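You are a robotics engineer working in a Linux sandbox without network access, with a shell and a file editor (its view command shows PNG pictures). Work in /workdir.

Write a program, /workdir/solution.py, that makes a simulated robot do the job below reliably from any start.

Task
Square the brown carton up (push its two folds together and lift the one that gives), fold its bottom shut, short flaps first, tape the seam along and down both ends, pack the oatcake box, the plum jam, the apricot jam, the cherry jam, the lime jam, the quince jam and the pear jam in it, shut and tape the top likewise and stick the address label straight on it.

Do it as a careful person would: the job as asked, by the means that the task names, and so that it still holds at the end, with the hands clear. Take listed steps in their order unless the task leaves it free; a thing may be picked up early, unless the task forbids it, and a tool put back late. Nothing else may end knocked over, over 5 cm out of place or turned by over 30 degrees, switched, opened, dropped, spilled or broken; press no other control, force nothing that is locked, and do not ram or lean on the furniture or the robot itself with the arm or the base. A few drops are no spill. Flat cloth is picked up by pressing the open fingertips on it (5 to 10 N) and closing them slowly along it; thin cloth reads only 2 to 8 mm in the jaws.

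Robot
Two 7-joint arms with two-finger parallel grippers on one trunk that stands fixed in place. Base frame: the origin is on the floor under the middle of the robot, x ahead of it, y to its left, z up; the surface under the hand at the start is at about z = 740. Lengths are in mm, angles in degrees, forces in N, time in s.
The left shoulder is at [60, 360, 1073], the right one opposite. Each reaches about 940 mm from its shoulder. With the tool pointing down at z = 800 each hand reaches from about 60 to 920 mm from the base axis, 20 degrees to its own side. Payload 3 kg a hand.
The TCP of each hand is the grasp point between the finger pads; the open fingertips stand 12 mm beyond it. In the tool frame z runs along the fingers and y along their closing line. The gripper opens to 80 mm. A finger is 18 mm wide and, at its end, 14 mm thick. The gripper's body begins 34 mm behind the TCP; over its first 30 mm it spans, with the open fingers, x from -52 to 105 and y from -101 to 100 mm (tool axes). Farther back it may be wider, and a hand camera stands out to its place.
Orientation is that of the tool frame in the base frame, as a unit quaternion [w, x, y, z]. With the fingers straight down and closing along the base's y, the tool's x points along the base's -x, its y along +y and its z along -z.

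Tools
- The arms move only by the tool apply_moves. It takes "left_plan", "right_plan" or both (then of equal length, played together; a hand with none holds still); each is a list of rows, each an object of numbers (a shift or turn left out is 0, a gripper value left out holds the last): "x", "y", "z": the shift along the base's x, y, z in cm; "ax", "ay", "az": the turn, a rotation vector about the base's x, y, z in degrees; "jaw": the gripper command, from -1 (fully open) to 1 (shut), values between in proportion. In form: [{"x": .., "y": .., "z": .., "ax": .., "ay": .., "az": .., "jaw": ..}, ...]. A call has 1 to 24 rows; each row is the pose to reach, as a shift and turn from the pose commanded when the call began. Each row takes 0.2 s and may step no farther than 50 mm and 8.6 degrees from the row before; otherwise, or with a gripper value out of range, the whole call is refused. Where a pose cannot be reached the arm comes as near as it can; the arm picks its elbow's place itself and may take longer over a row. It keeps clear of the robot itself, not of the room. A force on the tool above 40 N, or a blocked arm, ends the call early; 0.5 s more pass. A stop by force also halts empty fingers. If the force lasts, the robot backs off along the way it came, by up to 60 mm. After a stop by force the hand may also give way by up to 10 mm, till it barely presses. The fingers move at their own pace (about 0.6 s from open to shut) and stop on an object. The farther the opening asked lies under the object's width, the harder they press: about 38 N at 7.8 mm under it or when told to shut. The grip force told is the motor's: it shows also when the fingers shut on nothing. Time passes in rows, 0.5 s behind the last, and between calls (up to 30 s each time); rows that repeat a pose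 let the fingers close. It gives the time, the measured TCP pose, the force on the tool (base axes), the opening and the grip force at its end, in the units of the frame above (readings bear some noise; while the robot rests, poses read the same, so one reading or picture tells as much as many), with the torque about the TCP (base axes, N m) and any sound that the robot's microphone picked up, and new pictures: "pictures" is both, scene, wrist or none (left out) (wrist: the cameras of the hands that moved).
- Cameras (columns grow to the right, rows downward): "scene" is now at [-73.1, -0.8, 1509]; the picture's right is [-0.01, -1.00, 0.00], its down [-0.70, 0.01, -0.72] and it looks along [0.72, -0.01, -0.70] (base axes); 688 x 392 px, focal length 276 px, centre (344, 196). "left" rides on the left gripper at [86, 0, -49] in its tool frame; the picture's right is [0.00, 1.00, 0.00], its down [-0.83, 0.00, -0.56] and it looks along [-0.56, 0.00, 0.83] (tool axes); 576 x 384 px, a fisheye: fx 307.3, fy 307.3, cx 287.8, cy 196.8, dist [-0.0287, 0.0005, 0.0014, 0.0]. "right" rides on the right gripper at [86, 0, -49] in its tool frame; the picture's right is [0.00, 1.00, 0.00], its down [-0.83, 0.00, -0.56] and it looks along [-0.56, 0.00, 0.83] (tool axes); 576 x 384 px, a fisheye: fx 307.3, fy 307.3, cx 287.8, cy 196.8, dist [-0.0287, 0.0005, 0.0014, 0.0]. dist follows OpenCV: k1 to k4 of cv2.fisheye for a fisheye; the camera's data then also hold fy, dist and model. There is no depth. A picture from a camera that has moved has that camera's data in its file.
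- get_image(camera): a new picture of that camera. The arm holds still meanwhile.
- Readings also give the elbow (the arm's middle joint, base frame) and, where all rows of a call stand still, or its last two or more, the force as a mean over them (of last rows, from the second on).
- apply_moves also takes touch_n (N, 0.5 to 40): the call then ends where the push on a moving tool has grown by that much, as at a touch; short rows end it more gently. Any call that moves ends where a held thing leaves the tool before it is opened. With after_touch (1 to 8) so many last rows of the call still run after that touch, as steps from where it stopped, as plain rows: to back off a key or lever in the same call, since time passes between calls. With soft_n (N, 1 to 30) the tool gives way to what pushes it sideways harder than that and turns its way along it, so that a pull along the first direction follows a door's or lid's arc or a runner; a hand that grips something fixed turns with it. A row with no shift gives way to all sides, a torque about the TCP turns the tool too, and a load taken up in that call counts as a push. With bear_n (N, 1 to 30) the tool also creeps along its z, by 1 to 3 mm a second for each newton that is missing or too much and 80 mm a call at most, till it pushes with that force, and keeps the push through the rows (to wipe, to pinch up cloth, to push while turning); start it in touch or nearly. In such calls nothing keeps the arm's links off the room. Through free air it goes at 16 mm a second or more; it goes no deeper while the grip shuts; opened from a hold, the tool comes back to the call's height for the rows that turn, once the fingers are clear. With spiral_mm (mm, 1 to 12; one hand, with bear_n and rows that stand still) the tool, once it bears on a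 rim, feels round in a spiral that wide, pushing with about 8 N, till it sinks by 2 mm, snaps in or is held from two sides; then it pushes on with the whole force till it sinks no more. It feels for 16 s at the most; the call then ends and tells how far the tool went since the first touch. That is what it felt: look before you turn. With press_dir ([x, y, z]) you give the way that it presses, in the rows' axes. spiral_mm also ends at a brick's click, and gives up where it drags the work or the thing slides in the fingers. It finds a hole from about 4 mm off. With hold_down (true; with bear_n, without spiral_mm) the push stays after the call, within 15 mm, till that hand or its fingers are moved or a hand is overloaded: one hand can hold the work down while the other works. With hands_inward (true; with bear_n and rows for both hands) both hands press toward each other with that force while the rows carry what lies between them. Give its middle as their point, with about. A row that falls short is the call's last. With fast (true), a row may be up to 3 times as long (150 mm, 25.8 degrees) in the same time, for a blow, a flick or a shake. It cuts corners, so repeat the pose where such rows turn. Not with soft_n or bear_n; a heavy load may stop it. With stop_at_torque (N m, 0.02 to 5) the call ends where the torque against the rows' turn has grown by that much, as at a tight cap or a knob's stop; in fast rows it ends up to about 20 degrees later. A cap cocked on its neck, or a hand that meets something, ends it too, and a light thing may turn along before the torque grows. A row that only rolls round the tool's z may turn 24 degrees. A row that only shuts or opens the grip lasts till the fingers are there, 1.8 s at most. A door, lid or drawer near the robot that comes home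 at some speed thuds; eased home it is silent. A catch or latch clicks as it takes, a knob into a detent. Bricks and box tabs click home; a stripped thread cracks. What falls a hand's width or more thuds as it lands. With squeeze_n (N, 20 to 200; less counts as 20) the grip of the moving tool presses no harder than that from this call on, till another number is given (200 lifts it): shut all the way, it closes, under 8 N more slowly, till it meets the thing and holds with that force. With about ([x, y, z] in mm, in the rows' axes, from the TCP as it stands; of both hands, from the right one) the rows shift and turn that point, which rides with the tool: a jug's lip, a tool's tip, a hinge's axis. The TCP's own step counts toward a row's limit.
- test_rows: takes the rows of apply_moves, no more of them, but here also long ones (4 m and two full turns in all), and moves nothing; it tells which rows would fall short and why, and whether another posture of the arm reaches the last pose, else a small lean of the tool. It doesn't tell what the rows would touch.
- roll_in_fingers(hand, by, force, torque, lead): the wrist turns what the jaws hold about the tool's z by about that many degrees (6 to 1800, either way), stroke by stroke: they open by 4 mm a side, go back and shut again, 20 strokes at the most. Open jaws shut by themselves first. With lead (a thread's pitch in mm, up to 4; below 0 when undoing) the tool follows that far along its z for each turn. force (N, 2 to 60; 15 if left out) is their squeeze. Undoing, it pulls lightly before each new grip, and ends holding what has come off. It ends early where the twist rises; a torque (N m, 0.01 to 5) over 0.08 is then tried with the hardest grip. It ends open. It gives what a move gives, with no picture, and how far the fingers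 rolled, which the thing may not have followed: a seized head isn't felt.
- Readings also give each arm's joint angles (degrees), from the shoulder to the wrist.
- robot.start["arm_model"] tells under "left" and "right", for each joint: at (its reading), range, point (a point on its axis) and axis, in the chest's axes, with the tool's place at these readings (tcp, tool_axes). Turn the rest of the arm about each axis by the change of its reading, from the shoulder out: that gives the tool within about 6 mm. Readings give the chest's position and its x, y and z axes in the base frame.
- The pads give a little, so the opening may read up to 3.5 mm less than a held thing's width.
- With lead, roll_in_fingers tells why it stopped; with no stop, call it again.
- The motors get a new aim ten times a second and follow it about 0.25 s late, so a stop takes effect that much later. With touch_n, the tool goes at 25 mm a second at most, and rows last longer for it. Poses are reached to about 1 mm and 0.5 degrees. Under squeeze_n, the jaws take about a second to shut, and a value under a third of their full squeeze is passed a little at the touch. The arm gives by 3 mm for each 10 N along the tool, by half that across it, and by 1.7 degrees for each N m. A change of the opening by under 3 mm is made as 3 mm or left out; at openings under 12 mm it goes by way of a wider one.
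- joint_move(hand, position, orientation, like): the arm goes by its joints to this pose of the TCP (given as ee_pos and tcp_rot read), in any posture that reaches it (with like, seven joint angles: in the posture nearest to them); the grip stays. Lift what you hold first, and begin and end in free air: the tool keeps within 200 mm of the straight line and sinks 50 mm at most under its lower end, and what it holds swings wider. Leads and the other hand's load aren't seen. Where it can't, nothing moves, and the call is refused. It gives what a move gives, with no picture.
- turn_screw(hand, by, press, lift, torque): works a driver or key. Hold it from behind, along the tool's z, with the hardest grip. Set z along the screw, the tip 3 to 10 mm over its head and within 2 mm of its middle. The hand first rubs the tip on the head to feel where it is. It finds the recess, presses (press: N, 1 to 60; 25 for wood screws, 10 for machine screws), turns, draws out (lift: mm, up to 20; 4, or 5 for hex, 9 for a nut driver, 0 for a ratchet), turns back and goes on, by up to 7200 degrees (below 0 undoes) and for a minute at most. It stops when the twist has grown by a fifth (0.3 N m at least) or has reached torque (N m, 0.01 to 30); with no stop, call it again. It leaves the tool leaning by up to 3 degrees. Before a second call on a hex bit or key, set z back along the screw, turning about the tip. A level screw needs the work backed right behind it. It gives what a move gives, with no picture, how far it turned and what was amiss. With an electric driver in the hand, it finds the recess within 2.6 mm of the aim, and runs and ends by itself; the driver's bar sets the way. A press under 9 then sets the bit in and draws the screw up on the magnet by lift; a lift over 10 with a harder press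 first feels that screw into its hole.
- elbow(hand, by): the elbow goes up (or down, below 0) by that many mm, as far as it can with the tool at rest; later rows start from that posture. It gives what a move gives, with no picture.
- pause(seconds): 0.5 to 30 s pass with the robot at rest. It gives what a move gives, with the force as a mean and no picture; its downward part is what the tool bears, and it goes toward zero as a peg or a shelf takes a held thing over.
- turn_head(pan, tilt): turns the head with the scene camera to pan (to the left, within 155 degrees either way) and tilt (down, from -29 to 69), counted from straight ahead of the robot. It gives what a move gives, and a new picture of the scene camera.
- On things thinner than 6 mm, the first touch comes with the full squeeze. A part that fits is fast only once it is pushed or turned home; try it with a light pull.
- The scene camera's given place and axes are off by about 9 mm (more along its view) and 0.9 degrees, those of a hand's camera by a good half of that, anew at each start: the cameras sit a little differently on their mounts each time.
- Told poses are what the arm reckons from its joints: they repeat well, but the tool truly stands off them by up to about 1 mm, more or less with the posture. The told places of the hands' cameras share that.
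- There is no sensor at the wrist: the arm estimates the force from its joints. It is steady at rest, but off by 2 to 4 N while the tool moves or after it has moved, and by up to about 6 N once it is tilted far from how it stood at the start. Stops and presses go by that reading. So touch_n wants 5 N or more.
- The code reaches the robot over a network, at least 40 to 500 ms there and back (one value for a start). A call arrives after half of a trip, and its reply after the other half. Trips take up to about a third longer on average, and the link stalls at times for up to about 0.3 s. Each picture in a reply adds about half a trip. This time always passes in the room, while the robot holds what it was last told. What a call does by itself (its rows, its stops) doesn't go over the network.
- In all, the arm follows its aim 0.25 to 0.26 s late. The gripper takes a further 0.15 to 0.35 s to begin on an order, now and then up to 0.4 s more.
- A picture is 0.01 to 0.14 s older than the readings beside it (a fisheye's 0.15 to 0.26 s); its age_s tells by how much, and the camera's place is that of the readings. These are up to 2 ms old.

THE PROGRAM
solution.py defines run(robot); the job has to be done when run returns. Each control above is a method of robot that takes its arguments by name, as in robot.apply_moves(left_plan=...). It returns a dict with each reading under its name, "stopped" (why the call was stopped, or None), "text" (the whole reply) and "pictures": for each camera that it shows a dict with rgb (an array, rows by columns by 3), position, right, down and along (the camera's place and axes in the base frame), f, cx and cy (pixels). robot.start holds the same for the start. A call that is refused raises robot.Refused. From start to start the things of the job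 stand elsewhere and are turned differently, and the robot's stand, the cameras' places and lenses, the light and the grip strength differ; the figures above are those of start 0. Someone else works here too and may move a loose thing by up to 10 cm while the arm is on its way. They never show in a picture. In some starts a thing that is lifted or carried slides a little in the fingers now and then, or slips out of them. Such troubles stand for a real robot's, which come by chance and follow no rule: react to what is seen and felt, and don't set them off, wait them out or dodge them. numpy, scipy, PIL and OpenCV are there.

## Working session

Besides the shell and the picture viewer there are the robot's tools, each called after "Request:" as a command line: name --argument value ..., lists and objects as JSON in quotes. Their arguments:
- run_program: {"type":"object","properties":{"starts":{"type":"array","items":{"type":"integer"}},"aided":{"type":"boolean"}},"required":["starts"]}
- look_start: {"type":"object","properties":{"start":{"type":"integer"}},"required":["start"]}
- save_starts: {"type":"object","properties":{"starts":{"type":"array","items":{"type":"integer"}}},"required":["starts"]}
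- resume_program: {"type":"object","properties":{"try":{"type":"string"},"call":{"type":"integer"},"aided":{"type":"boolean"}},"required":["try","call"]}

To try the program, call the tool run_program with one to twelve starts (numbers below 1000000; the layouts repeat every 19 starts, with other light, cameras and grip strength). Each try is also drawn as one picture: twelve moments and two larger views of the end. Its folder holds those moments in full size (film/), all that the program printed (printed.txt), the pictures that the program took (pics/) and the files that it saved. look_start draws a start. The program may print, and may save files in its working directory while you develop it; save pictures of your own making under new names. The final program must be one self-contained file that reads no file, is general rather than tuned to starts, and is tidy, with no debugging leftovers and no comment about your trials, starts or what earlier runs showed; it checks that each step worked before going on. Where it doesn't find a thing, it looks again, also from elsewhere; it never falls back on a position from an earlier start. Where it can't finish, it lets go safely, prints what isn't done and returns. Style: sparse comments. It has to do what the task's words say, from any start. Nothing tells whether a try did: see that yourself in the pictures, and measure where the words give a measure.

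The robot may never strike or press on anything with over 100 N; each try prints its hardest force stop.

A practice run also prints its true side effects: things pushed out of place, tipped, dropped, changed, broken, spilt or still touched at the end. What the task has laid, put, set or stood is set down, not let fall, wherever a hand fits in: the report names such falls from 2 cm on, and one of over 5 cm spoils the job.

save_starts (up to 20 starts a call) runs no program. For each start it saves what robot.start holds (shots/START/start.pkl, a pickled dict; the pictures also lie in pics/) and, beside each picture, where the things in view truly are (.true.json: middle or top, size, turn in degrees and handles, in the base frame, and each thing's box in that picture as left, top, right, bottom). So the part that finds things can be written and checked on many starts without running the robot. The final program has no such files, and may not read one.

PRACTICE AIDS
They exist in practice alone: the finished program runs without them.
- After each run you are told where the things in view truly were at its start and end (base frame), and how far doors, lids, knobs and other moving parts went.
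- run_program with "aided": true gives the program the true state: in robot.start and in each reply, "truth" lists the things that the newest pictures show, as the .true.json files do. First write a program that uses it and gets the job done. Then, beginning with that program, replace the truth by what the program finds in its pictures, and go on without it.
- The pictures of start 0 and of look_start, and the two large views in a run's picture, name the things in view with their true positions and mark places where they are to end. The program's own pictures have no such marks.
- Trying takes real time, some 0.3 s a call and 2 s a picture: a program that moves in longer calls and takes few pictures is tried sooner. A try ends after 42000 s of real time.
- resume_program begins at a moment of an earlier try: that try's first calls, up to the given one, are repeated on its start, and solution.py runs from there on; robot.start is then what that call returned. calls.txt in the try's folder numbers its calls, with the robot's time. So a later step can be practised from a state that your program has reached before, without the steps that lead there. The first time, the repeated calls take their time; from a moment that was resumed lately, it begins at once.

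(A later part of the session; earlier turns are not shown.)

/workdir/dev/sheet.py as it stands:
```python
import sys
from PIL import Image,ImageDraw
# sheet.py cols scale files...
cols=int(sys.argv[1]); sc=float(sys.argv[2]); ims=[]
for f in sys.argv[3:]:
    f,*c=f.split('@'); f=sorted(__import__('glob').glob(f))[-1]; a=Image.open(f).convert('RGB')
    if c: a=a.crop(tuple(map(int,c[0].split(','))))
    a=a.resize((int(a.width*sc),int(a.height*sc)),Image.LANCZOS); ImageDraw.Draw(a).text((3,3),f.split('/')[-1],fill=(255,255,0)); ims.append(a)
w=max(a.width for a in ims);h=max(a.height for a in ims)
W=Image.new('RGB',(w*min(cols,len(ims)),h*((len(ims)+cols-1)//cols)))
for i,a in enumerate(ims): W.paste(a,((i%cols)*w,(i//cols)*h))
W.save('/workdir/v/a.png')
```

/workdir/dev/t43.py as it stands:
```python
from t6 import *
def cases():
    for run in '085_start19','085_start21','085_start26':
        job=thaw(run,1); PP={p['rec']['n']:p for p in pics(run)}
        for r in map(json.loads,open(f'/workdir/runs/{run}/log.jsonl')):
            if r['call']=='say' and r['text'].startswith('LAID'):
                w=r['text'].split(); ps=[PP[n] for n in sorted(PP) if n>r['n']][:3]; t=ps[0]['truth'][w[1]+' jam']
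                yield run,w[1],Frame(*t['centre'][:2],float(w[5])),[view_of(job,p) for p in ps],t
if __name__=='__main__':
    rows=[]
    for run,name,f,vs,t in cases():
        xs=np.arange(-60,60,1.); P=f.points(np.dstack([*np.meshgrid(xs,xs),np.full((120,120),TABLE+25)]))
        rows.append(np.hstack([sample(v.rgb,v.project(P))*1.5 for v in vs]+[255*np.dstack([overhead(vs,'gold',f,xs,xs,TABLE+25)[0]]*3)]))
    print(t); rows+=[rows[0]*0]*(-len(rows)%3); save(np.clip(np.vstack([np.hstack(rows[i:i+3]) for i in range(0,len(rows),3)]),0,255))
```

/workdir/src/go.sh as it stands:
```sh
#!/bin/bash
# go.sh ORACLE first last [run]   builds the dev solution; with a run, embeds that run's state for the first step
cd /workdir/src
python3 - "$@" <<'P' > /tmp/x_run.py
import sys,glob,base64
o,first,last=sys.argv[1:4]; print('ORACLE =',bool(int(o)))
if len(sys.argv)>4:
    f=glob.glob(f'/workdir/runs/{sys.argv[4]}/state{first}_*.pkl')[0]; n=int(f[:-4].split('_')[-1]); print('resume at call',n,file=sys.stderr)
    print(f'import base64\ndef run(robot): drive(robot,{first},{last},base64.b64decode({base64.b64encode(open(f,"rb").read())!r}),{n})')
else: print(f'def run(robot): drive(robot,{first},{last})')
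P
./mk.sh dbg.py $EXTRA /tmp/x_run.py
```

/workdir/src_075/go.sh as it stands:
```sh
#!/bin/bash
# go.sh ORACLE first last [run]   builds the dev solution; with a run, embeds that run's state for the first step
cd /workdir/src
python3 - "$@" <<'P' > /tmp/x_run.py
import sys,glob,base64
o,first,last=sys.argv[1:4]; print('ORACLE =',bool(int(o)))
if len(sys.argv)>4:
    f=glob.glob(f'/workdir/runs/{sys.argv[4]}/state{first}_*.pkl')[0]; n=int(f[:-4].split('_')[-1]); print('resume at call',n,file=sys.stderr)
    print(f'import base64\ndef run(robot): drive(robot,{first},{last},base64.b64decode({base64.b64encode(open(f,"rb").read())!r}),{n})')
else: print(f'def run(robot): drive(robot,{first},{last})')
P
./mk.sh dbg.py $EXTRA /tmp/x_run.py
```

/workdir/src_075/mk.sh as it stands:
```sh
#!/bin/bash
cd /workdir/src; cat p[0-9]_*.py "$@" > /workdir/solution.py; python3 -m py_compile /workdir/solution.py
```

Request:
resume_program --try "085_start26" --call 173 --aided true

```text
start 26: the program ran to its end; ended at 641 s after 139 calls; force stops 0; side effects: none; picture: runs/088_start26/film.png
truly, at the start (base frame, mm): brown carton middle [706.0, 61.0, 742.0], turned -92.0 degrees; oatcake box middle [751.0, 294.0, 770.0], turned 87.0 degrees; brown carton inside top [661.0, 62.0, 828.0], turned -92.0 degrees; plum jam middle [617.0, 341.0, 772.0], turned 11.0 degrees; apricot jam middle [612.0, 468.0, 772.0], turned 172.0 degrees; cherry jam middle [640.0, 241.0, 772.0], turned 33.0 degrees; lime jam middle [604.0, -287.0, 772.0], turned -53.0 degrees; quince jam middle [634.0, -403.0, 772.0], turned 3.0 degrees; pear jam middle [792.0, -257.0, 772.0], turned -75.0 degrees; address label middle [892.0, 294.0, 815.0], turned -61.0 degrees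; brown carton back bottom flap middle [607.0, -106.0, 752.0], turned to 0.0 degrees (shut 90.0, open 0.0); brown carton back wall middle [701.0, -109.0, 752.0], turned to 178.0 degrees (shut 90.0, open 0.0); brown carton left bottom flap middle [617.0, 99.0, 749.0], turned to 0.0 degrees (shut 90.0, open 0.0); brown carton back top flap middle [794.0, -112.0, 752.0], turned to 0.0 degrees (shut 90.0, open 0.0); brown carton front bottom flap middle [612.0, 64.0, 742.0], turned to 0.0 degrees (shut 90.0, open 0.0); brown carton left wall middle [707.0, 96.0, 749.0], turned to 2.0 degrees (shut 90.0, open 0.0)
truly, at the end (base frame, mm): brown carton middle [706.0, 61.0, 742.0], turned -92.0 degrees; oatcake box middle [751.0, 294.0, 770.0], turned 87.0 degrees; brown carton inside top [661.0, 62.0, 828.0], turned -92.0 degrees; plum jam middle [590.0, 368.0, 772.0], turned -165.0 degrees; apricot jam middle [623.0, 539.0, 765.0], turned -19.0 degrees; cherry jam middle [590.0, 286.0, 772.0], turned -76.0 degrees; lime jam middle [588.0, -303.0, 772.0], turned -15.0 degrees; quince jam middle [684.0, -483.0, 772.0], turned -165.0 degrees; pear jam middle [672.0, -313.0, 772.0], turned -75.0 degrees; address label middle [892.0, 294.0, 815.0], turned -61.0 degrees; brown carton right bottom flap middle [610.0, -141.0, 745.0], turned to -0.0 degrees (shut 90.0, open 0.0); brown carton right wall middle [699.0, -144.0, 745.0], turned to 2.0 degrees (shut 90.0, open 0.0); brown carton left bottom flap middle [617.0, 99.0, 749.0], turned to 0.0 degrees (shut 90.0, open 0.0); brown carton back bottom flap middle [607.0, -106.0, 752.0], turned to 0.0 degrees (shut 90.0, open 0.0); brown carton back wall middle [701.0, -109.0, 752.0], turned to 178.0 degrees (shut 90.0, open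 0.0); brown carton front bottom flap middle [612.0, 64.0, 742.0], turned to 0.0 degrees (shut 90.0, open 0.0)
truly, parts that move: brown carton back bottom flap turns from 90 (shut) to 0 (open) degrees: 0 at the start, 0 to 0 on the way, 0 at the end; brown carton back wall turns from 90 (shut) to 0 (open) degrees: 178 at the start, 178 to 178 on the way, 178 at the end; brown carton left bottom flap turns from 90 (shut) to 0 (open) degrees: 0 at the start, 0 to 0 on the way, 0 at the end; brown carton back top flap turns from 90 (shut) to 0 (open) degrees: 0 at the start, 0 to 0 on the way, 0 at the end; brown carton front bottom flap turns from 90 (shut) to 0 (open) degrees: 0 at the start, 0 to 0 on the way, 0 at the end; brown carton left wall turns from 90 (shut) to 0 (open) degrees: 2 at the start, 2 to 2 on the way, 2 at the end; brown carton left top flap turns from 90 (shut) to 0 (open) degrees: 0 at the start, 0 to 0 on the way, 0 at the end; brown carton front top flap turns from 90 (shut) to 0 (open) degrees: 0 at the start, 0 to 0 on the way, 0 at the end
plum jam [589. 369.   0.] {'name': 'plum jam', 'centre': [590.0, 368.0, 772.0], 'size': [50.0, 50.0, 64.0], 'yaw': -165.0, 'tilt': 0, 'foot_top_z': [740.0, 804.0]} 193
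apricot jam [606.7 532.2   0. ] {'name': 'apricot jam', 'centre': [623.0, 539.0, 765.0], 'size': [50.0, 50.0, 64.0], 'yaw': -19.0, 'tilt': 90, 'foot_top_z': [730.0, 800.0]} 202
cherry jam [589. 285.   0.] {'name': 'cherry jam', 'centre': [590.0, 286.0, 772.0], 'size': [50.0, 50.0, 64.0], 'yaw': -76.0, 'tilt': 0, 'foot_top_z': [740.0, 804.0]} 227
lime jam [ 589. -303.    0.] {'name': 'lime jam', 'centre': [588.0, -303.0, 772.0], 'size': [50.0, 50.0, 64.0], 'yaw': -15.0, 'tilt': 0, 'foot_top_z': [740.0, 804.0]} 253
quince jam [ 684.2 -481.5    0. ] {'name': 'quince jam', 'centre': [684.0, -483.0, 772.0], 'size': [50.0, 50.0, 64.0], 'yaw': -165.0, 'tilt': 0, 'foot_top_z': [740.0, 804.0]} 292
pear jam [ 673. -315.    0.] {'name': 'pear jam', 'centre': [672.0, -313.0, 772.0], 'size': [50.0, 50.0, 64.0], 'yaw': -75.0, 'tilt': 0, 'foot_top_z': [740.0, 804.0]} 312
```

```bash
cd /workdir/dev; python3 lg.py 088_start26 193 203 | cut -c1-200; ls ../runs/088_start26/p19*.png ../runs/088_start26/p20*.png; python3 sheet.py 3 1 '../runs/088_start26/p19[6-9]*.png' '../runs/088_start26/p20[0-2]*.png'; cat t44.py | head -40
```

```text
193 get_i look_at:1253>look:1181  
194 apply look_at:1252>travel:761>play:237 l[573 441 960]F[0 0 -1]w80 r[520 -290 1060]F[0 0 -2]w80 
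195 pause look_for:1258>look_at:1253>look:1180 l[573 441 960]F[0 0 -1]w80 r[520 -290 1060]F[0 0 -2]w80 
196 get_i look_for:1258>look_at:1253>look:1181  
196 REFIND apricot jam False moved 0.0 err [0. 0. 0.]
197 apply look_at:1252>travel:761>play:237 l[513 440 1040]F[0 -1 -1]w80 r[520 -290 1060]F[2 -1 -2]w80 
198 pause look_for:1258>look_at:1253>look:1180 l[513 440 1040]F[0 -1 -1]w80 r[520 -290 1060]F[1 -1 -2]w80 
199 get_i look_for:1258>look_at:1253>look:1181  
199 REFIND apricot jam True moved 17.7 err [-13.2 -11.8   0. ]
200 apply look_at:1252>travel:761>play:237 l[557 440 959]F[-1 0 -1]w80 r[520 -290 1060]F[0 0 -2]w80 
201 pause look_at:1253>look:1180 l[557 440 959]F[-1 0 -1]w80 r[520 -290 1060]F[0 0 -2]w80 
202 get_i look_at:1253>look:1181  
203 apply look_at:1252>travel:761>play:237 l[621 243 959]F[0 0 0]w80 r[520 -290 1060]F[-1 -1 -2]w80 
../runs/088_start26/p193_left.png
../runs/088_start26/p196_left.png
../runs/088_start26/p199_left.png
../runs/088_start26/p202_left.png
../runs/088_start26/p205_left.png
../runs/088_start26/p208_left.png
from t43 import *
for run,name,f,vs,t in cases():
    o=[]
    for V in [[v] for v in vs]+[vs]:
        c=FALLEN.search(V,f.moved(30,20,17),400,400,count=4); s,g=min(c,key=lambda c:c[1].distance(f))
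        up=[(round(s,2),JAR.fit(V,g) is not None) for s,g in JAR.search(V,f,300,300,count=4) if g.distance(f)<45][:1]
        o.append(f'{s:.2f} {err(g,f)} up{up}')
    print(run[4:],name,' | '.join(o))
# upright jars: best JAR score and the best FALLEN score at them
import re
U=[];Fl=[]
for run in '082_start16','084_start21','084_start36','082_start22','084_start29':
    job=thaw(run,1)
    for p in pics(run):
        if re.search('look_for|pick|look_over',p['rec']['where']):
            v=view_of(job,p)
            for n,t in p['truth'].items():
                if n.endswith(' jam') and abs(t['centre'][2]-772)<1.5:
                    f=Frame(*t['centre'][:2],0); d=f.at(0,0,804)-v.position; px=v.project(f.at(0,0,804)[None])
                    if norm(d[:2])<-d[2]*.9 and 40<px[0,1]<230 and 40<px[0,0]<530:
                        U.append(JAR.search([v],f,120,120)[0][0]); Fl.append(max([0]+[s for s,g in FALLEN.search([v],f,200,200,count=3) if g.distance(f)<40]))
print(len(U),np.percentile(U,[0,2,5,20,50]).round(2)*100,np.percentile(Fl,[50,80,95,100]).round(2)*100)
```

View /workdir/v/a.png

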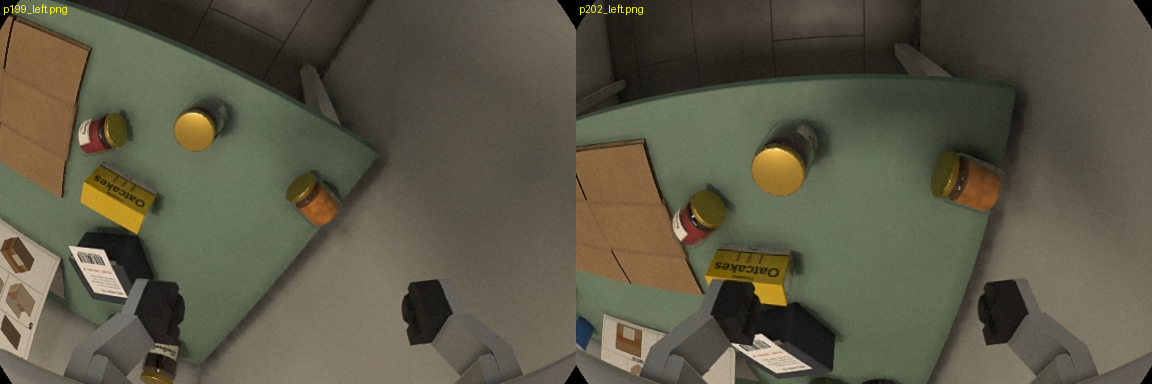

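```bash
cd /workdir/src; ./go.sh 0 0 99
```

```text
(no output)
```

Request:
run_program --starts '[49,39,40,41,44,45,46,47]' --aided true

```text
start 49: the program ran to its end; ended at 1513 s after 630 calls; force stops 0; side effects: none; picture: runs/089_start49/film.png
truly, at the start (base frame, mm): oatcake box middle [666.0, 418.0, 770.0], turned -14.0 degrees; brown carton inside top [665.0, 195.0, 828.0], turned -93.0 degrees; plum jam middle [776.0, 540.0, 772.0], turned 118.0 degrees; apricot jam middle [664.0, 530.0, 772.0], turned -15.0 degrees; cherry jam middle [787.0, 363.0, 772.0], turned 86.0 degrees; lime jam middle [650.0, -209.0, 772.0], turned -99.0 degrees; quince jam middle [644.0, -321.0, 772.0], turned -120.0 degrees; pear jam middle [732.0, -204.0, 772.0], turned -72.0 degrees; address label middle [930.0, 382.0, 815.0], turned -84.0 degrees; brown carton right bottom flap middle [609.0, -7.0, 745.0], turned to -0.0 degrees (shut 90.0, open 0.0); brown carton back bottom flap middle [607.0, 28.0, 752.0], turned to 0.0 degrees (shut 90.0, open 0.0); brown carton back wall middle [700.0, 23.0, 752.0], turned to 178.0 degrees (shut 90.0, open 0.0); brown carton left bottom flap middle [621.0, 232.0, 749.0], turned to 0.0 degrees (shut 90.0, open 0.0); brown carton back top flap middle [794.0, 18.0, 752.0], turned to 0.0 degrees (shut 90.0, open 0.0); brown carton front bottom flap middle [616.0, 198.0, 742.0], turned to 0.0 degrees (shut 90.0, open 0.0)
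truly, at the end (base frame, mm): brown carton middle [760.0, -49.0, 792.0], turned -97.0 degrees; address label middle [719.0, -41.0, 845.0], turned 173.0 degrees; brown carton right top flap middle [665.0, -117.0, 839.0], turned to 89.7 degrees (shut 90.0, open 0.0); brown carton right wall middle [659.0, -160.0, 792.0], turned to 89.9 degrees (shut 90.0, open 0.0); brown carton back top flap middle [631.0, -34.0, 843.0], turned to 90.0 degrees (shut 90.0, open 0.0); brown carton front top flap middle [717.0, -44.0, 843.0], turned to 90.0 degrees (shut 90.0, open 0.0); brown carton back wall middle [588.0, -29.0, 792.0], turned to 90.1 degrees (shut 90.0, open 0.0); brown carton left top flap middle [683.0, 39.0, 839.0], turned to 89.7 degrees (shut 90.0, open 0.0); brown carton left wall middle [688.0, 82.0, 792.0], turned to 89.9 degrees (shut 90.0, open 0.0); blue tape gun middle [921.0, -305.0, 769.0], turned 22.0 degrees; label feeder middle [956.0, 385.0, 777.0], turned -84.0 degrees
truly, parts that move: brown carton right bottom flap turns from 90 (shut) to 0 (open) degrees: -0 at the start, -0 to 102.2 on the way, 89.8 at the end; brown carton back bottom flap turns from 90 (shut) to 0 (open) degrees: 0 at the start, 0 to 90.3 on the way, 90 at the end; brown carton back wall turns from 90 (shut) to 0 (open) degrees: 178 at the start, 45 to 178 on the way, 90.1 at the end; brown carton left bottom flap turns from 90 (shut) to 0 (open) degrees: 0 at the start, 0 to 102.5 on the way, 89.7 at the end; brown carton back top flap turns from 90 (shut) to 0 (open) degrees: 0 at the start, -39.5 to 90.1 on the way, 90 at the end; brown carton front bottom flap turns from 90 (shut) to 0 (open) degrees: 0 at the start, 0 to 90.3 on the way, 90 at the end; brown carton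 left wall turns from 90 (shut) to 0 (open) degrees: 2 at the start, 2 to 135 on the way, 89.9 at the end; brown carton left top flap turns from 90 (shut) to 0 (open) degrees: 0 at the start, -113.6 to 102 on the way, 89.7 at the end
done 625 1584

start 39: the program ran to its end; ended at 494 s after 213 calls; force stops 1, the hardest at 44 N; side effects: parcel gun is still touched; parcel front bottom is still touched; picture: runs/089_start39/film.png
truly, at the start (base frame, mm): brown carton middle [706.0, 50.0, 742.0], turned -90.0 degrees; oatcake box middle [757.0, 382.0, 770.0], turned -108.0 degrees; brown carton inside top [661.0, 50.0, 828.0], turned -90.0 degrees; plum jam middle [760.0, 281.0, 772.0], turned -65.0 degrees; apricot jam middle [591.0, 350.0, 772.0], turned -82.0 degrees; cherry jam middle [689.0, 275.0, 772.0], turned 2.0 degrees; lime jam middle [620.0, -370.0, 772.0], turned -77.0 degrees; quince jam middle [569.0, -447.0, 772.0], turned 28.0 degrees; pear jam middle [690.0, -287.0, 772.0], turned -75.0 degrees; address label middle [845.0, 295.0, 815.0], turned -90.0 degrees; brown carton back bottom flap middle [611.0, -119.0, 752.0], turned to 0.0 degrees (shut 90.0, open 0.0); brown carton back wall middle [705.0, -120.0, 752.0], turned to 178.0 degrees (shut 90.0, open 0.0); brown carton left bottom flap middle [616.0, 86.0, 749.0], turned to 0.0 degrees (shut 90.0, open 0.0); brown carton front bottom flap middle [612.0, 50.0, 742.0], turned to 0.0 degrees (shut 90.0, open 0.0); brown carton left wall middle [706.0, 85.0, 749.0], turned to 2.0 degrees (shut 90.0, open 0.0); label feeder middle [871.0, 295.0, 777.0], turned -90.0 degrees
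truly, at the end (base frame, mm): brown carton middle [596.0, 250.0, 876.0], turned -98.0 degrees; oatcake box middle [760.0, 403.0, 770.0], turned -102.0 degrees; brown carton inside top [682.0, 238.0, 921.0], turned -98.0 degrees; plum jam middle [627.0, 477.0, 772.0], turned -70.0 degrees; apricot jam middle [585.0, 365.0, 772.0], turned -56.0 degrees; cherry jam middle [699.0, 477.0, 772.0], turned 2.0 degrees; lime jam middle [720.0, -499.0, 772.0], turned -76.0 degrees; quince jam middle [569.0, -447.0, 772.0], turned 28.0 degrees; pear jam middle [637.0, -475.0, 772.0], turned -75.0 degrees; blue tape gun middle [660.0, 205.0, 1024.0], turned -96.0 degrees; brown carton front bottom flap middle [639.0, 244.0, 927.0], turned to 89.9 degrees (shut 90.0, open 0.0); brown carton back bottom flap middle [726.0, 231.0, 927.0], turned to 90.0 degrees (shut 90.0, open 0.0); brown carton left bottom flap middle [693.0, 315.0, 923.0], turned to 89.8 degrees (shut 90.0, open 0.0); brown carton back wall middle [768.0, 225.0, 876.0], turned to 90.2 degrees (shut 90.0, open 0.0); brown carton left wall middle [699.0, 358.0, 876.0], turned to 89.8 degrees (shut 90.0, open 0.0); brown carton right top flap middle [665.0, 117.0, 787.0], turned to 0.0 degrees (shut 90.0, open 0.0)
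truly, parts that move: brown carton back bottom flap turns from 90 (shut) to 0 (open) degrees: 0 at the start, 0 to 90.3 on the way, 90 at the end; brown carton back wall turns from 90 (shut) to 0 (open) degrees: 178 at the start, 45.3 to 178 on the way, 90.2 at the end; brown carton left bottom flap turns from 90 (shut) to 0 (open) degrees: 0 at the start, 0 to 101.9 on the way, 89.8 at the end; brown carton front bottom flap turns from 90 (shut) to 0 (open) degrees: 0 at the start, 0 to 90.3 on the way, 89.9 at the end; brown carton left wall turns from 90 (shut) to 0 (open) degrees: 2 at the start, 2 to 134.7 on the way, 89.8 at the end; brown carton back top flap turns from 90 (shut) to 0 (open) degrees: 0 at the start, 0 to 0 on the way, 0 at the end; brown carton left top flap turns from 90 (shut) to 0 (open) degrees: 0 at the start, 0 to 0 on the way, -0 at the end; brown carton right bottom flap turns from 90 (shut) to 0 (open) degrees: -0 at the start, -0 to 100.8 on the way, 89.8 at the end
FAIL 5 taping the bottom 211 <lambda>:1824>tape:1674>run_tape:1718>play:237>send:252>check_stop:259 Stopped('stopped in row 5 (right hand): the force on the tool passed its limit at 44 N (the readings are from after the stop)')

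start 40: the program ran to its end; ended at 469 s after 212 calls; force stops 1, the hardest at 45 N; side effects: parcel gun is still touched; parcel front bottom is still touched; picture: runs/089_start40/film.png
truly, at the start (base frame, mm): brown carton middle [720.0, 70.0, 742.0], turned -90.0 degrees; oatcake box middle [702.0, 441.0, 770.0], turned 43.0 degrees; brown carton inside top [675.0, 70.0, 828.0], turned -90.0 degrees; plum jam middle [598.0, 283.0, 772.0], turned 46.0 degrees; apricot jam middle [742.0, 327.0, 772.0], turned -59.0 degrees; cherry jam middle [753.0, 247.0, 772.0], turned 27.0 degrees; lime jam middle [595.0, -256.0, 772.0], turned 14.0 degrees; quince jam middle [587.0, -429.0, 772.0], turned 86.0 degrees; pear jam middle [690.0, -287.0, 772.0], turned -75.0 degrees; address label middle [845.0, 295.0, 815.0], turned -90.0 degrees; brown carton back bottom flap middle [626.0, -100.0, 752.0], turned to 0.0 degrees (shut 90.0, open 0.0); brown carton back wall middle [720.0, -100.0, 752.0], turned to 178.0 degrees (shut 90.0, open 0.0); brown carton front bottom flap middle [626.0, 70.0, 742.0], turned to 0.0 degrees (shut 90.0, open 0.0); brown carton left bottom flap middle [630.0, 105.0, 749.0], turned to 0.0 degrees (shut 90.0, open 0.0); brown carton back top flap middle [814.0, -100.0, 752.0], turned to 0.0 degrees (shut 90.0, open 0.0); brown carton left wall middle [720.0, 105.0, 749.0], turned to 2.0 degrees (shut 90.0, open 0.0)
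truly, at the end (base frame, mm): brown carton middle [565.0, 230.0, 876.0], turned -88.0 degrees; plum jam middle [586.0, 378.0, 772.0], turned 47.0 degrees; apricot jam middle [587.0, 478.0, 772.0], turned -59.0 degrees; lime jam middle [716.0, -506.0, 772.0], turned -16.0 degrees; quince jam middle [587.0, -429.0, 772.0], turned 86.0 degrees; pear jam middle [644.0, -494.0, 772.0], turned -76.0 degrees; address label middle [845.0, 295.0, 815.0], turned -90.0 degrees; blue tape gun middle [663.0, 208.0, 1023.0], turned -94.0 degrees; brown carton back bottom flap middle [696.0, 234.0, 927.0], turned to 89.9 degrees (shut 90.0, open 0.0); brown carton left bottom flap middle [649.0, 311.0, 923.0], turned to 89.7 degrees (shut 90.0, open 0.0); brown carton front bottom flap middle [609.0, 231.0, 927.0], turned to 89.9 degrees (shut 90.0, open 0.0); brown carton back wall middle [739.0, 235.0, 876.0], turned to 90.3 degrees (shut 90.0, open 0.0); brown carton left wall middle [648.0, 354.0, 876.0], turned to 89.7 degrees (shut 90.0, open 0.0); brown carton right top flap middle [656.0, 111.0, 787.0], turned to 0.0 degrees (shut 90.0, open 0.0); brown carton front top flap middle [567.0, 230.0, 783.0], turned to 2.2 degrees (shut 90.0, open 0.0); label feeder middle [871.0, 295.0, 777.0], turned -90.0 degrees
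truly, parts that move: brown carton back bottom flap turns from 90 (shut) to 0 (open) degrees: 0 at the start, 0 to 90.3 on the way, 89.9 at the end; brown carton back wall turns from 90 (shut) to 0 (open) degrees: 178 at the start, 45.2 to 178 on the way, 90.3 at the end; brown carton front bottom flap turns from 90 (shut) to 0 (open) degrees: 0 at the start, 0 to 90.3 on the way, 89.9 at the end; brown carton left bottom flap turns from 90 (shut) to 0 (open) degrees: 0 at the start, 0 to 102 on the way, 89.7 at the end; brown carton back top flap turns from 90 (shut) to 0 (open) degrees: 0 at the start, 0 to 0 on the way, 0 at the end; brown carton left wall turns from 90 (shut) to 0 (open) degrees: 2 at the start, 2 to 134.8 on the way, 89.7 at the end; brown carton left top flap turns from 90 (shut) to 0 (open) degrees: 0 at the start, 0 to 0 on the way, -0 at the end; brown carton right bottom flap turns from 90 (shut) to 0 (open) degrees: -0 at the start, -0 to 100.5 on the way, 89.7 at the end
FAIL 5 taping the bottom 210 <lambda>:1824>tape:1674>run_tape:1718>play:237>send:252>check_stop:259 Stopped('stopped in row 6 (right hand): the force on the tool passed its limit at 45 N (the readings are from after the stop)')

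start 41: the program ran to its end; ended at 431 s after 195 calls; force stops 1, the hardest at 45 N; side effects: parcel gun is still touched; parcel front bottom is still touched; picture: runs/089_start41/film.png
truly, at the start (base frame, mm): oatcake box middle [792.0, 326.0, 770.0], turned 31.0 degrees; brown carton inside top [644.0, 77.0, 828.0], turned -90.0 degrees; plum jam middle [791.0, 431.0, 772.0], turned -152.0 degrees; apricot jam middle [599.0, 344.0, 772.0], turned -104.0 degrees; cherry jam middle [680.0, 261.0, 772.0], turned 135.0 degrees; lime jam middle [598.0, -289.0, 772.0], turned -91.0 degrees; quince jam middle [630.0, -396.0, 772.0], turned -7.0 degrees; pear jam middle [684.0, -254.0, 772.0], turned -79.0 degrees; address label middle [940.0, 268.0, 815.0], turned -81.0 degrees; brown carton back bottom flap middle [595.0, -93.0, 752.0], turned to 0.0 degrees (shut 90.0, open 0.0); brown carton back wall middle [689.0, -93.0, 752.0], turned to 178.0 degrees (shut 90.0, open 0.0); brown carton left bottom flap middle [598.0, 112.0, 749.0], turned to 0.0 degrees (shut 90.0, open 0.0); brown carton front bottom flap middle [595.0, 77.0, 742.0], turned to 0.0 degrees (shut 90.0, open 0.0); brown carton back top flap middle [783.0, -92.0, 752.0], turned to 0.0 degrees (shut 90.0, open 0.0); brown carton left wall middle [688.0, 112.0, 749.0], turned to 2.0 degrees (shut 90.0, open 0.0)
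truly, at the end (base frame, mm): brown carton middle [597.0, 250.0, 876.0], turned -106.0 degrees; oatcake box middle [804.0, 363.0, 770.0], turned 12.0 degrees; brown carton inside top [681.0, 226.0, 921.0], turned -106.0 degrees; plum jam middle [791.0, 431.0, 772.0], turned -152.0 degrees; apricot jam middle [597.0, 345.0, 772.0], turned -104.0 degrees; cherry jam middle [590.0, 457.0, 772.0], turned 135.0 degrees; lime jam middle [722.0, -495.0, 772.0], turned -91.0 degrees; quince jam middle [591.0, -400.0, 772.0], turned -7.0 degrees; pear jam middle [651.0, -459.0, 772.0], turned -79.0 degrees; address label middle [940.0, 268.0, 815.0], turned -81.0 degrees; blue tape gun middle [671.0, 200.0, 1023.0], turned -101.0 degrees; brown carton front bottom flap middle [639.0, 238.0, 927.0], turned to 90.0 degrees (shut 90.0, open 0.0); brown carton back bottom flap middle [723.0, 215.0, 927.0], turned to 90.0 degrees (shut 90.0, open 0.0); brown carton left bottom flap middle [702.0, 302.0, 923.0], turned to 89.7 degrees (shut 90.0, open 0.0); brown carton back wall middle [764.0, 203.0, 876.0], turned to 89.9 degrees (shut 90.0, open 0.0); brown carton left wall middle [714.0, 344.0, 876.0], turned to 90.1 degrees (shut 90.0, open 0.0)
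truly, parts that move: brown carton back bottom flap turns from 90 (shut) to 0 (open) degrees: 0 at the start, 0 to 90.3 on the way, 90 at the end; brown carton back wall turns from 90 (shut) to 0 (open) degrees: 178 at the start, 45.2 to 178 on the way, 89.9 at the end; brown carton left bottom flap turns from 90 (shut) to 0 (open) degrees: 0 at the start, 0 to 101.9 on the way, 89.7 at the end; brown carton front bottom flap turns from 90 (shut) to 0 (open) degrees: 0 at the start, 0 to 90.3 on the way, 90 at the end; brown carton back top flap turns from 90 (shut) to 0 (open) degrees: 0 at the start, 0 to 0 on the way, 0 at the end; brown carton left wall turns from 90 (shut) to 0 (open) degrees: 2 at the start, 2 to 134.8 on the way, 90.1 at the end; brown carton left top flap turns from 90 (shut) to 0 (open) degrees: 0 at the start, 0 to 0 on the way, -0 at the end; brown carton right bottom flap turns from 90 (shut) to 0 (open) degrees: -0 at the start, -0 to 101.3 on the way, 89.7 at the end
FAIL 5 taping the bottom 193 <lambda>:1824>tape:1674>run_tape:1718>play:237>send:252>check_stop:259 Stopped('stopped in row 5 (right hand): the force on the tool passed its limit at 45 N (the readings are from after the stop)')

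start 44: the program ran to its end; ended at 442 s after 202 calls; force stops 1, the hardest at 45 N; side effects: parcel gun is still touched; parcel front bottom is still touched; picture: runs/089_start44/film.png
truly, at the start (base frame, mm): oatcake box middle [779.0, 420.0, 770.0], turned -142.0 degrees; brown carton inside top [675.0, 70.0, 828.0], turned -90.0 degrees; plum jam middle [603.0, 416.0, 772.0], turned 20.0 degrees; apricot jam middle [761.0, 245.0, 772.0], turned -80.0 degrees; cherry jam middle [673.0, 249.0, 772.0], turned -169.0 degrees; lime jam middle [611.0, -329.0, 772.0], turned 79.0 degrees; quince jam middle [556.0, -448.0, 772.0], turned 168.0 degrees; pear jam middle [690.0, -287.0, 772.0], turned -75.0 degrees; address label middle [845.0, 295.0, 815.0], turned -90.0 degrees; brown carton back bottom flap middle [626.0, -100.0, 752.0], turned to 0.0 degrees (shut 90.0, open 0.0); brown carton back wall middle [720.0, -100.0, 752.0], turned to 178.0 degrees (shut 90.0, open 0.0); brown carton left bottom flap middle [630.0, 105.0, 749.0], turned to 0.0 degrees (shut 90.0, open 0.0); brown carton front bottom flap middle [626.0, 70.0, 742.0], turned to 0.0 degrees (shut 90.0, open 0.0); brown carton back top flap middle [814.0, -100.0, 752.0], turned to 0.0 degrees (shut 90.0, open 0.0); blue tape gun middle [834.0, -371.0, 769.0], turned 10.0 degrees; brown carton left wall middle [720.0, 105.0, 749.0], turned to 2.0 degrees (shut 90.0, open 0.0)
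truly, at the end (base frame, mm): brown carton middle [593.0, 242.0, 876.0], turned -99.0 degrees; oatcake box middle [779.0, 420.0, 770.0], turned -142.0 degrees; brown carton inside top [678.0, 228.0, 921.0], turned -99.0 degrees; plum jam middle [603.0, 416.0, 772.0], turned 20.0 degrees; apricot jam middle [578.0, 313.0, 772.0], turned -55.0 degrees; lime jam middle [645.0, -496.0, 772.0], turned 80.0 degrees; quince jam middle [556.0, -448.0, 772.0], turned 168.0 degrees; pear jam middle [729.0, -507.0, 772.0], turned -105.0 degrees; blue tape gun middle [657.0, 206.0, 1024.0], turned -99.0 degrees; brown carton front bottom flap middle [635.0, 235.0, 927.0], turned to 89.8 degrees (shut 90.0, open 0.0); brown carton left bottom flap middle [691.0, 306.0, 923.0], turned to 89.7 degrees (shut 90.0, open 0.0); brown carton back bottom flap middle [722.0, 222.0, 927.0], turned to 90.0 degrees (shut 90.0, open 0.0); brown carton left wall middle [698.0, 349.0, 876.0], turned to 90.5 degrees (shut 90.0, open 0.0); brown carton back wall middle [764.0, 215.0, 876.0], turned to 89.5 degrees (shut 90.0, open 0.0); brown carton right top flap middle [659.0, 108.0, 787.0], turned to 0.0 degrees (shut 90.0, open 0.0); brown carton front top flap middle [594.0, 241.0, 783.0], turned to 1.7 degrees (shut 90.0, open 0.0)
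truly, parts that move: brown carton back bottom flap turns from 90 (shut) to 0 (open) degrees: 0 at the start, 0 to 90.3 on the way, 90 at the end; brown carton back wall turns from 90 (shut) to 0 (open) degrees: 178 at the start, 45 to 178 on the way, 89.5 at the end; brown carton left bottom flap turns from 90 (shut) to 0 (open) degrees: 0 at the start, 0 to 102 on the way, 89.7 at the end; brown carton front bottom flap turns from 90 (shut) to 0 (open) degrees: 0 at the start, 0 to 90.3 on the way, 89.8 at the end; brown carton back top flap turns from 90 (shut) to 0 (open) degrees: 0 at the start, 0 to 0 on the way, 0 at the end; brown carton left wall turns from 90 (shut) to 0 (open) degrees: 2 at the start, 2 to 135 on the way, 90.5 at the end; brown carton left top flap turns from 90 (shut) to 0 (open) degrees: 0 at the start, 0 to 0 on the way, -0 at the end; brown carton right bottom flap turns from 90 (shut) to 0 (open) degrees: -0 at the start, -0 to 100.8 on the way, 89.7 at the end
FAIL 5 taping the bottom 200 <lambda>:1824>tape:1674>run_tape:1718>play:237>send:252>check_stop:259 Stopped('stopped in row 6 (right hand): the force on the tool passed its limit at 45 N (the readings are from after the stop)')

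start 45: the program ran to its end; ended at 540 s after 219 calls; force stops 1, the hardest at 45 N; side effects: parcel gun is still touched; parcel front bottom is still touched; picture: runs/089_start45/film.png
truly, at the start (base frame, mm): oatcake box middle [751.0, 294.0, 770.0], turned 87.0 degrees; brown carton inside top [661.0, 62.0, 828.0], turned -92.0 degrees; plum jam middle [617.0, 341.0, 772.0], turned 11.0 degrees; apricot jam middle [612.0, 468.0, 772.0], turned 172.0 degrees; cherry jam middle [640.0, 241.0, 772.0], turned 33.0 degrees; lime jam middle [604.0, -287.0, 772.0], turned -53.0 degrees; quince jam middle [634.0, -403.0, 772.0], turned 3.0 degrees; pear jam middle [792.0, -258.0, 772.0], turned -75.0 degrees; address label middle [892.0, 294.0, 815.0], turned -61.0 degrees; brown carton left bottom flap middle [617.0, 98.0, 749.0], turned to 0.0 degrees (shut 90.0, open 0.0); brown carton back bottom flap middle [607.0, -106.0, 752.0], turned to 0.0 degrees (shut 90.0, open 0.0); brown carton back wall middle [701.0, -109.0, 752.0], turned to 178.0 degrees (shut 90.0, open 0.0); brown carton front bottom flap middle [612.0, 63.0, 742.0], turned to 0.0 degrees (shut 90.0, open 0.0); brown carton back top flap middle [794.0, -112.0, 752.0], turned to 0.0 degrees (shut 90.0, open 0.0); brown carton left wall middle [707.0, 96.0, 749.0], turned to 2.0 degrees (shut 90.0, open 0.0)
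truly, at the end (base frame, mm): brown carton inside top [696.0, 240.0, 921.0], turned -100.0 degrees; apricot jam middle [612.0, 468.0, 772.0], turned 172.0 degrees; cherry jam middle [571.0, 279.0, 772.0], turned 43.0 degrees; lime jam middle [681.0, -495.0, 772.0], turned -53.0 degrees; quince jam middle [573.0, -399.0, 772.0], turned 3.0 degrees; pear jam middle [585.0, -495.0, 772.0], turned -76.0 degrees; address label middle [892.0, 294.0, 815.0], turned -61.0 degrees; blue tape gun middle [659.0, 207.0, 1023.0], turned -97.0 degrees; brown carton front bottom flap middle [653.0, 247.0, 927.0], turned to 89.9 degrees (shut 90.0, open 0.0); brown carton back bottom flap middle [739.0, 232.0, 927.0], turned to 90.0 degrees (shut 90.0, open 0.0); brown carton left bottom flap middle [709.0, 317.0, 923.0], turned to 89.7 degrees (shut 90.0, open 0.0); brown carton left wall middle [717.0, 360.0, 876.0], turned to 89.8 degrees (shut 90.0, open 0.0); brown carton back wall middle [781.0, 225.0, 876.0], turned to 90.2 degrees (shut 90.0, open 0.0); brown carton front top flap middle [611.0, 254.0, 783.0], turned to 1.3 degrees (shut 90.0, open 0.0); brown carton right top flap middle [675.0, 120.0, 787.0], turned to 0.0 degrees (shut 90.0, open 0.0); label feeder middle [915.0, 306.0, 777.0], turned -61.0 degrees
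truly, parts that move: brown carton left bottom flap turns from 90 (shut) to 0 (open) degrees: 0 at the start, 0 to 101.5 on the way, 89.7 at the end; brown carton back bottom flap turns from 90 (shut) to 0 (open) degrees: 0 at the start, 0 to 90.3 on the way, 90 at the end; brown carton back wall turns from 90 (shut) to 0 (open) degrees: 178 at the start, 45.2 to 178 on the way, 90.2 at the end; brown carton front bottom flap turns from 90 (shut) to 0 (open) degrees: 0 at the start, 0 to 90.3 on the way, 89.9 at the end; brown carton back top flap turns from 90 (shut) to 0 (open) degrees: 0 at the start, 0 to 0 on the way, 0 at the end; brown carton left wall turns from 90 (shut) to 0 (open) degrees: 2 at the start, 2 to 134.8 on the way, 89.8 at the end; brown carton left top flap turns from 90 (shut) to 0 (open) degrees: 0 at the start, 0 to 0 on the way, -0 at the end; brown carton right bottom flap turns from 90 (shut) to 0 (open) degrees: -0 at the start, -0 to 101.3 on the way, 89.7 at the end
FAIL 5 taping the bottom 217 <lambda>:1824>tape:1674>run_tape:1718>play:237>send:252>check_stop:259 Stopped('stopped in row 5 (right hand): the force on the tool passed its limit at 45 N (the readings are from after the stop)')

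start 46: the program ran to its end; ended at 1224 s after 560 calls; force stops 0; side effects: none; picture: runs/089_start46/film.png
truly, at the start (base frame, mm): oatcake box middle [715.0, 450.0, 770.0], turned -6.0 degrees; brown carton inside top [675.0, 170.0, 828.0], turned -90.0 degrees; plum jam middle [703.0, 516.0, 772.0], turned -88.0 degrees; apricot jam middle [584.0, 451.0, 772.0], turned 3.0 degrees; cherry jam middle [720.0, 356.0, 772.0], turned -169.0 degrees; lime jam middle [598.0, -366.0, 772.0], turned -56.0 degrees; quince jam middle [588.0, -277.0, 772.0], turned -41.0 degrees; pear jam middle [690.0, -187.0, 772.0], turned -75.0 degrees; address label middle [845.0, 395.0, 815.0], turned -90.0 degrees; brown carton back bottom flap middle [626.0, 0.0, 752.0], turned to 0.0 degrees (shut 90.0, open 0.0); brown carton back wall middle [720.0, 0.0, 752.0], turned to 178.0 degrees (shut 90.0, open 0.0); brown carton back top flap middle [814.0, 0.0, 752.0], turned to 0.0 degrees (shut 90.0, open 0.0); brown carton front bottom flap middle [626.0, 170.0, 742.0], turned to 0.0 degrees (shut 90.0, open 0.0); brown carton left bottom flap middle [630.0, 205.0, 749.0], turned to 0.0 degrees (shut 90.0, open 0.0); brown carton left wall middle [720.0, 205.0, 749.0], turned to 2.0 degrees (shut 90.0, open 0.0); brown carton front top flap middle [814.0, 170.0, 742.0], turned to 0.0 degrees (shut 90.0, open 0.0)
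truly, at the end (base frame, mm): brown carton middle [704.0, -41.0, 792.0], turned -100.0 degrees; address label middle [664.0, -35.0, 845.0], turned 170.0 degrees; brown carton right top flap middle [605.0, -104.0, 839.0], turned to 89.9 degrees (shut 90.0, open 0.0); brown carton right wall middle [597.0, -146.0, 792.0], turned to 89.9 degrees (shut 90.0, open 0.0); brown carton back top flap middle [576.0, -19.0, 843.0], turned to 90.2 degrees (shut 90.0, open 0.0); brown carton front top flap middle [662.0, -34.0, 843.0], turned to 90.2 degrees (shut 90.0, open 0.0); brown carton back wall middle [533.0, -11.0, 792.0], turned to 90.1 degrees (shut 90.0, open 0.0); brown carton left top flap middle [632.0, 51.0, 839.0], turned to 89.9 degrees (shut 90.0, open 0.0); brown carton left wall middle [640.0, 94.0, 792.0], turned to 89.9 degrees (shut 90.0, open 0.0); label feeder middle [870.0, 395.0, 777.0], turned -90.0 degrees; blue tape gun middle [839.0, -277.0, 769.0], turned 9.0 degrees
truly, parts that move: brown carton back bottom flap turns from 90 (shut) to 0 (open) degrees: 0 at the start, 0 to 90.3 on the way, 90 at the end; brown carton back wall turns from 90 (shut) to 0 (open) degrees: 178 at the start, 45 to 178 on the way, 90.1 at the end; brown carton back top flap turns from 90 (shut) to 0 (open) degrees: 0 at the start, -40.2 to 90.3 on the way, 90.2 at the end; brown carton front bottom flap turns from 90 (shut) to 0 (open) degrees: 0 at the start, 0 to 90.3 on the way, 90 at the end; brown carton left bottom flap turns from 90 (shut) to 0 (open) degrees: 0 at the start, 0 to 103.2 on the way, 89.7 at the end; brown carton left wall turns from 90 (shut) to 0 (open) degrees: 2 at the start, 2 to 135 on the way, 89.9 at the end; brown carton front top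 flap turns from 90 (shut) to 0 (open) degrees: 0 at the start, -41.6 to 90.3 on the way, 90.2 at the end; brown carton right bottom flap turns from 90 (shut) to 0 (open) degrees: -0 at the start, -0 to 102.5 on the way, 89.8 at the end
done 560 1351

start 47: the program ran to its end; ended at 453 s after 199 calls; force stops 1, the hardest at 46 N; side effects: parcel gun is still touched; parcel front bottom is still touched; picture: runs/089_start47/film.png
truly, at the start (base frame, mm): brown carton middle [720.0, 70.0, 742.0], turned -90.0 degrees; oatcake box middle [659.0, 442.0, 770.0], turned 43.0 degrees; brown carton inside top [675.0, 70.0, 828.0], turned -90.0 degrees; plum jam middle [613.0, 284.0, 772.0], turned -103.0 degrees; apricot jam middle [559.0, 390.0, 772.0], turned -67.0 degrees; cherry jam middle [690.0, 257.0, 772.0], turned -75.0 degrees; lime jam middle [605.0, -287.0, 772.0], turned -82.0 degrees; quince jam middle [577.0, -427.0, 772.0], turned -133.0 degrees; pear jam middle [690.0, -287.0, 772.0], turned -75.0 degrees; address label middle [845.0, 295.0, 815.0], turned -90.0 degrees; brown carton back bottom flap middle [626.0, -100.0, 752.0], turned to 0.0 degrees (shut 90.0, open 0.0); brown carton back wall middle [720.0, -100.0, 752.0], turned to 178.0 degrees (shut 90.0, open 0.0); brown carton back top flap middle [814.0, -100.0, 752.0], turned to 0.0 degrees (shut 90.0, open 0.0); brown carton front bottom flap middle [626.0, 70.0, 742.0], turned to 0.0 degrees (shut 90.0, open 0.0); brown carton left bottom flap middle [630.0, 105.0, 749.0], turned to 0.0 degrees (shut 90.0, open 0.0); brown carton left wall middle [720.0, 105.0, 749.0], turned to 2.0 degrees (shut 90.0, open 0.0)
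truly, at the end (base frame, mm): brown carton middle [571.0, 238.0, 876.0], turned -94.0 degrees; brown carton inside top [658.0, 233.0, 921.0], turned -94.0 degrees; apricot jam middle [559.0, 390.0, 772.0], turned -67.0 degrees; cherry jam middle [731.0, 371.0, 772.0], turned -80.0 degrees; lime jam middle [703.0, -506.0, 772.0], turned -81.0 degrees; quince jam middle [577.0, -427.0, 772.0], turned -133.0 degrees; pear jam middle [571.0, -507.0, 772.0], turned -75.0 degrees; address label middle [845.0, 295.0, 815.0], turned -90.0 degrees; blue tape gun middle [656.0, 194.0, 1019.0], turned -98.0 degrees; brown carton back bottom flap middle [701.0, 225.0, 927.0], turned to 90.1 degrees (shut 90.0, open 0.0); brown carton front bottom flap middle [614.0, 235.0, 927.0], turned to 90.1 degrees (shut 90.0, open 0.0); brown carton left bottom flap middle [661.0, 309.0, 923.0], turned to 89.8 degrees (shut 90.0, open 0.0); brown carton back wall middle [744.0, 223.0, 876.0], turned to 91.7 degrees (shut 90.0, open 0.0); brown carton left wall middle [665.0, 352.0, 876.0], turned to 88.3 degrees (shut 90.0, open 0.0); brown carton right top flap middle [650.0, 109.0, 787.0], turned to 0.0 degrees (shut 90.0, open 0.0); brown carton back top flap middle [745.0, 223.0, 783.0], turned to -0.7 degrees (shut 90.0, open 0.0)
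truly, parts that move: brown carton back bottom flap turns from 90 (shut) to 0 (open) degrees: 0 at the start, 0 to 90.3 on the way, 90.1 at the end; brown carton back wall turns from 90 (shut) to 0 (open) degrees: 178 at the start, 45.3 to 178 on the way, 91.7 at the end; brown carton back top flap turns from 90 (shut) to 0 (open) degrees: 0 at the start, -0.7 to 0 on the way, -0.7 at the end; brown carton front bottom flap turns from 90 (shut) to 0 (open) degrees: 0 at the start, 0 to 90.3 on the way, 90.1 at the end; brown carton left bottom flap turns from 90 (shut) to 0 (open) degrees: 0 at the start, 0 to 102.2 on the way, 89.8 at the end; brown carton left wall turns from 90 (shut) to 0 (open) degrees: 2 at the start, 2 to 134.7 on the way, 88.3 at the end; brown carton left top flap turns from 90 (shut) to 0 (open) degrees: 0 at the start, 0 to 0 on the way, -0 at the end; brown carton right bottom flap turns from 90 (shut) to 0 (open) degrees: -0 at the start, -0 to 100.9 on the way, 89.8 at the end
FAIL 5 taping the bottom 197 <lambda>:1824>tape:1674>run_tape:1718>play:237>send:252>check_stop:259 Stopped('stopped in row 6 (right hand): the force on the tool passed its limit at 46 N (the readings are from after the stop)')
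```

```bash
cd /workdir/dev; sed -n 1716,1719p ../solution.py; python3 lg.py 089_start39 185 211 | cut -c1-210; echo; python3 lg.py 084_start21 'run_tape' | head -32 | cut -c1-210
```

```text
        bot.play(stay, frame, step=5, rest=2)
        bot.play(corner, frame, step=5, rest=2)
        bot.play(end, frame, step=5, rest=2)
        bot.play(cut, frame, step=8, degrees=3)
185 apply get_ready:1690>travel:761>play:237 l[710 170 1082]F[7 -3 1]w0 r[674 -194 1189]F[2 -1 -5]w22 
186 apply get_ready:1690>travel:761>play:237 l[710 170 1082]F[7 -2 2]w0 r[568 -19 1216]F[2 -3 -6]w22 
187 apply handle:1403>get_ready:1691>play:237 l[711 10 1081]F[6 -3 2]w0 r[568 -19 1216]F[2 -2 -4]w22 
188 apply handle:1403>get_ready:1692>play:237 l[611 10 1081]F[12 -1 -2]w0 r[567 -18 1217]F[-2 -1 -3]w22 
189 apply handle:1403>get_ready:1693>play:237 l[634 200 1082]F[6 -3 2]w0 r[568 -19 1216]F[3 -1 -6]w22 
190 apply handle:1403>get_ready:1696>play:237 l[634 200 1082]F[6 -1 1]w0 r[577 -276 1160]F[4 -1 -4]w22 
191 apply begin:1565>travel:761>play:237 l[634 116 1063]F[4 0 1]w80 r[578 -276 1160]F[3 -2 -6]w22 
192 apply begin:1565>travel:761>play:237 l[633 37 1047]F[2 0 2]w80 r[578 -276 1160]F[2 -2 -4]w22 
193 apply tape:1674>run_tape:1701>play:237 l[632 37 995]F[2 1 2]w80 r[578 -276 1160]F[2 -1 -4]w22 
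194 apply tape:1674>run_tape:1702>play:237 l[634 38 944]F[0 -1 15]w41 r[578 -276 1160]F[2 -3 -4]w22 
195 apply tape:1674>run_tape:1704>play:237 l[634 38 943]F[0 -2 14]w41 r[570 -323 1000]F[3 -2 -5]w22 
196 apply tape:1674>run_tape:1706>play:237 l[635 39 943]F[0 1 15]w41 r[576 -290 1000]F[0 -11 -4]w22 
197 apply tape:1674>run_tape:1707>play:237 l[635 39 943]F[0 1 15]w41 r[582 -258 1083]F[1 -4 -7]w22 heard: rip, rip
198 apply tape:1674>run_tape:1707>play:237 l[635 39 943]F[1 1 14]w41 r[594 -195 1120]F[1 -12 8]w23 heard: rip
199 apply press:285>shift:263>play:237 l[635 39 943]F[1 1 14]w41 r[594 -195 1120]F[1 -12 8]w23 
200 apply press:285>shift:263>play:237 l[635 39 943]F[1 1 14]w41 r[594 -195 1120]F[1 -11 6]w23 
201 apply tape:1674>run_tape:1710>play:237 l[636 41 943]F[3 5 14]w41 r[608 -112 1121]F[-2 -15 9]w32 
202 apply tape:1674>run_tape:1711>play:237 l[634 37 948]F[3 -1 1]w40 r[607 -106 1115]F[2 -2 -6]w22 heard: snap
203 apply tape:1674>run_tape:1712>play:237 l[645 383 1226]F[1 -1 0]w80 r[607 -106 1115]F[2 -2 -6]w22 
204 apply tape:1674>run_tape:1713>play:237 l[645 382 1225]F[1 0 0]w80 r[629 27 1121]F[3 -2 -4]w22 
205 apply tape:1674>run_tape:1713>play:237 l[645 382 1225]F[2 0 1]w80 r[651 157 1107]F[3 -3 -4]w22 
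206 apply tape:1674>run_tape:1713>play:237 l[645 382 1225]F[2 0 1]w80 r[665 241 1039]F[4 -2 -5]w22 
207 apply tape:1674>run_tape:1714>play:237 l[613 -83 1138]F[1 0 1]w80 r[665 242 1040]F[3 -1 -4]w22 
208 apply tape:1674>run_tape:1715>play:237 l[613 -83 958]F[1 1 1]w80 r[666 241 1040]F[2 -2 -6]w22 
209 apply tape:1674>run_tape:1716>play:237 l[613 -82 934]F[1 1 0]w80 r[666 241 1040]F[2 -2 -6]w22 
210 apply tape:1674>run_tape:1717>play:237 l[613 -82 934]F[2 0 0]w80 r[668 257 1029]F[4 8 22]w22 heard: rip
211 apply tape:1674>run_tape:1718>play:237 l[613 -82 934]F[1 0 0]w80 r[670 255 1028]F[2 -3 0]w22 row 5 (right hand): passed its limit at 44 N 
211 FAIL <lambda>:1824>tape:1674>run_tape:1718>play:237>send:252>check_stop:259 Stopped('stopped in row 5 (right hand): the force on the tool passed its limit at 44 N (the readings are from after the stop)')
```

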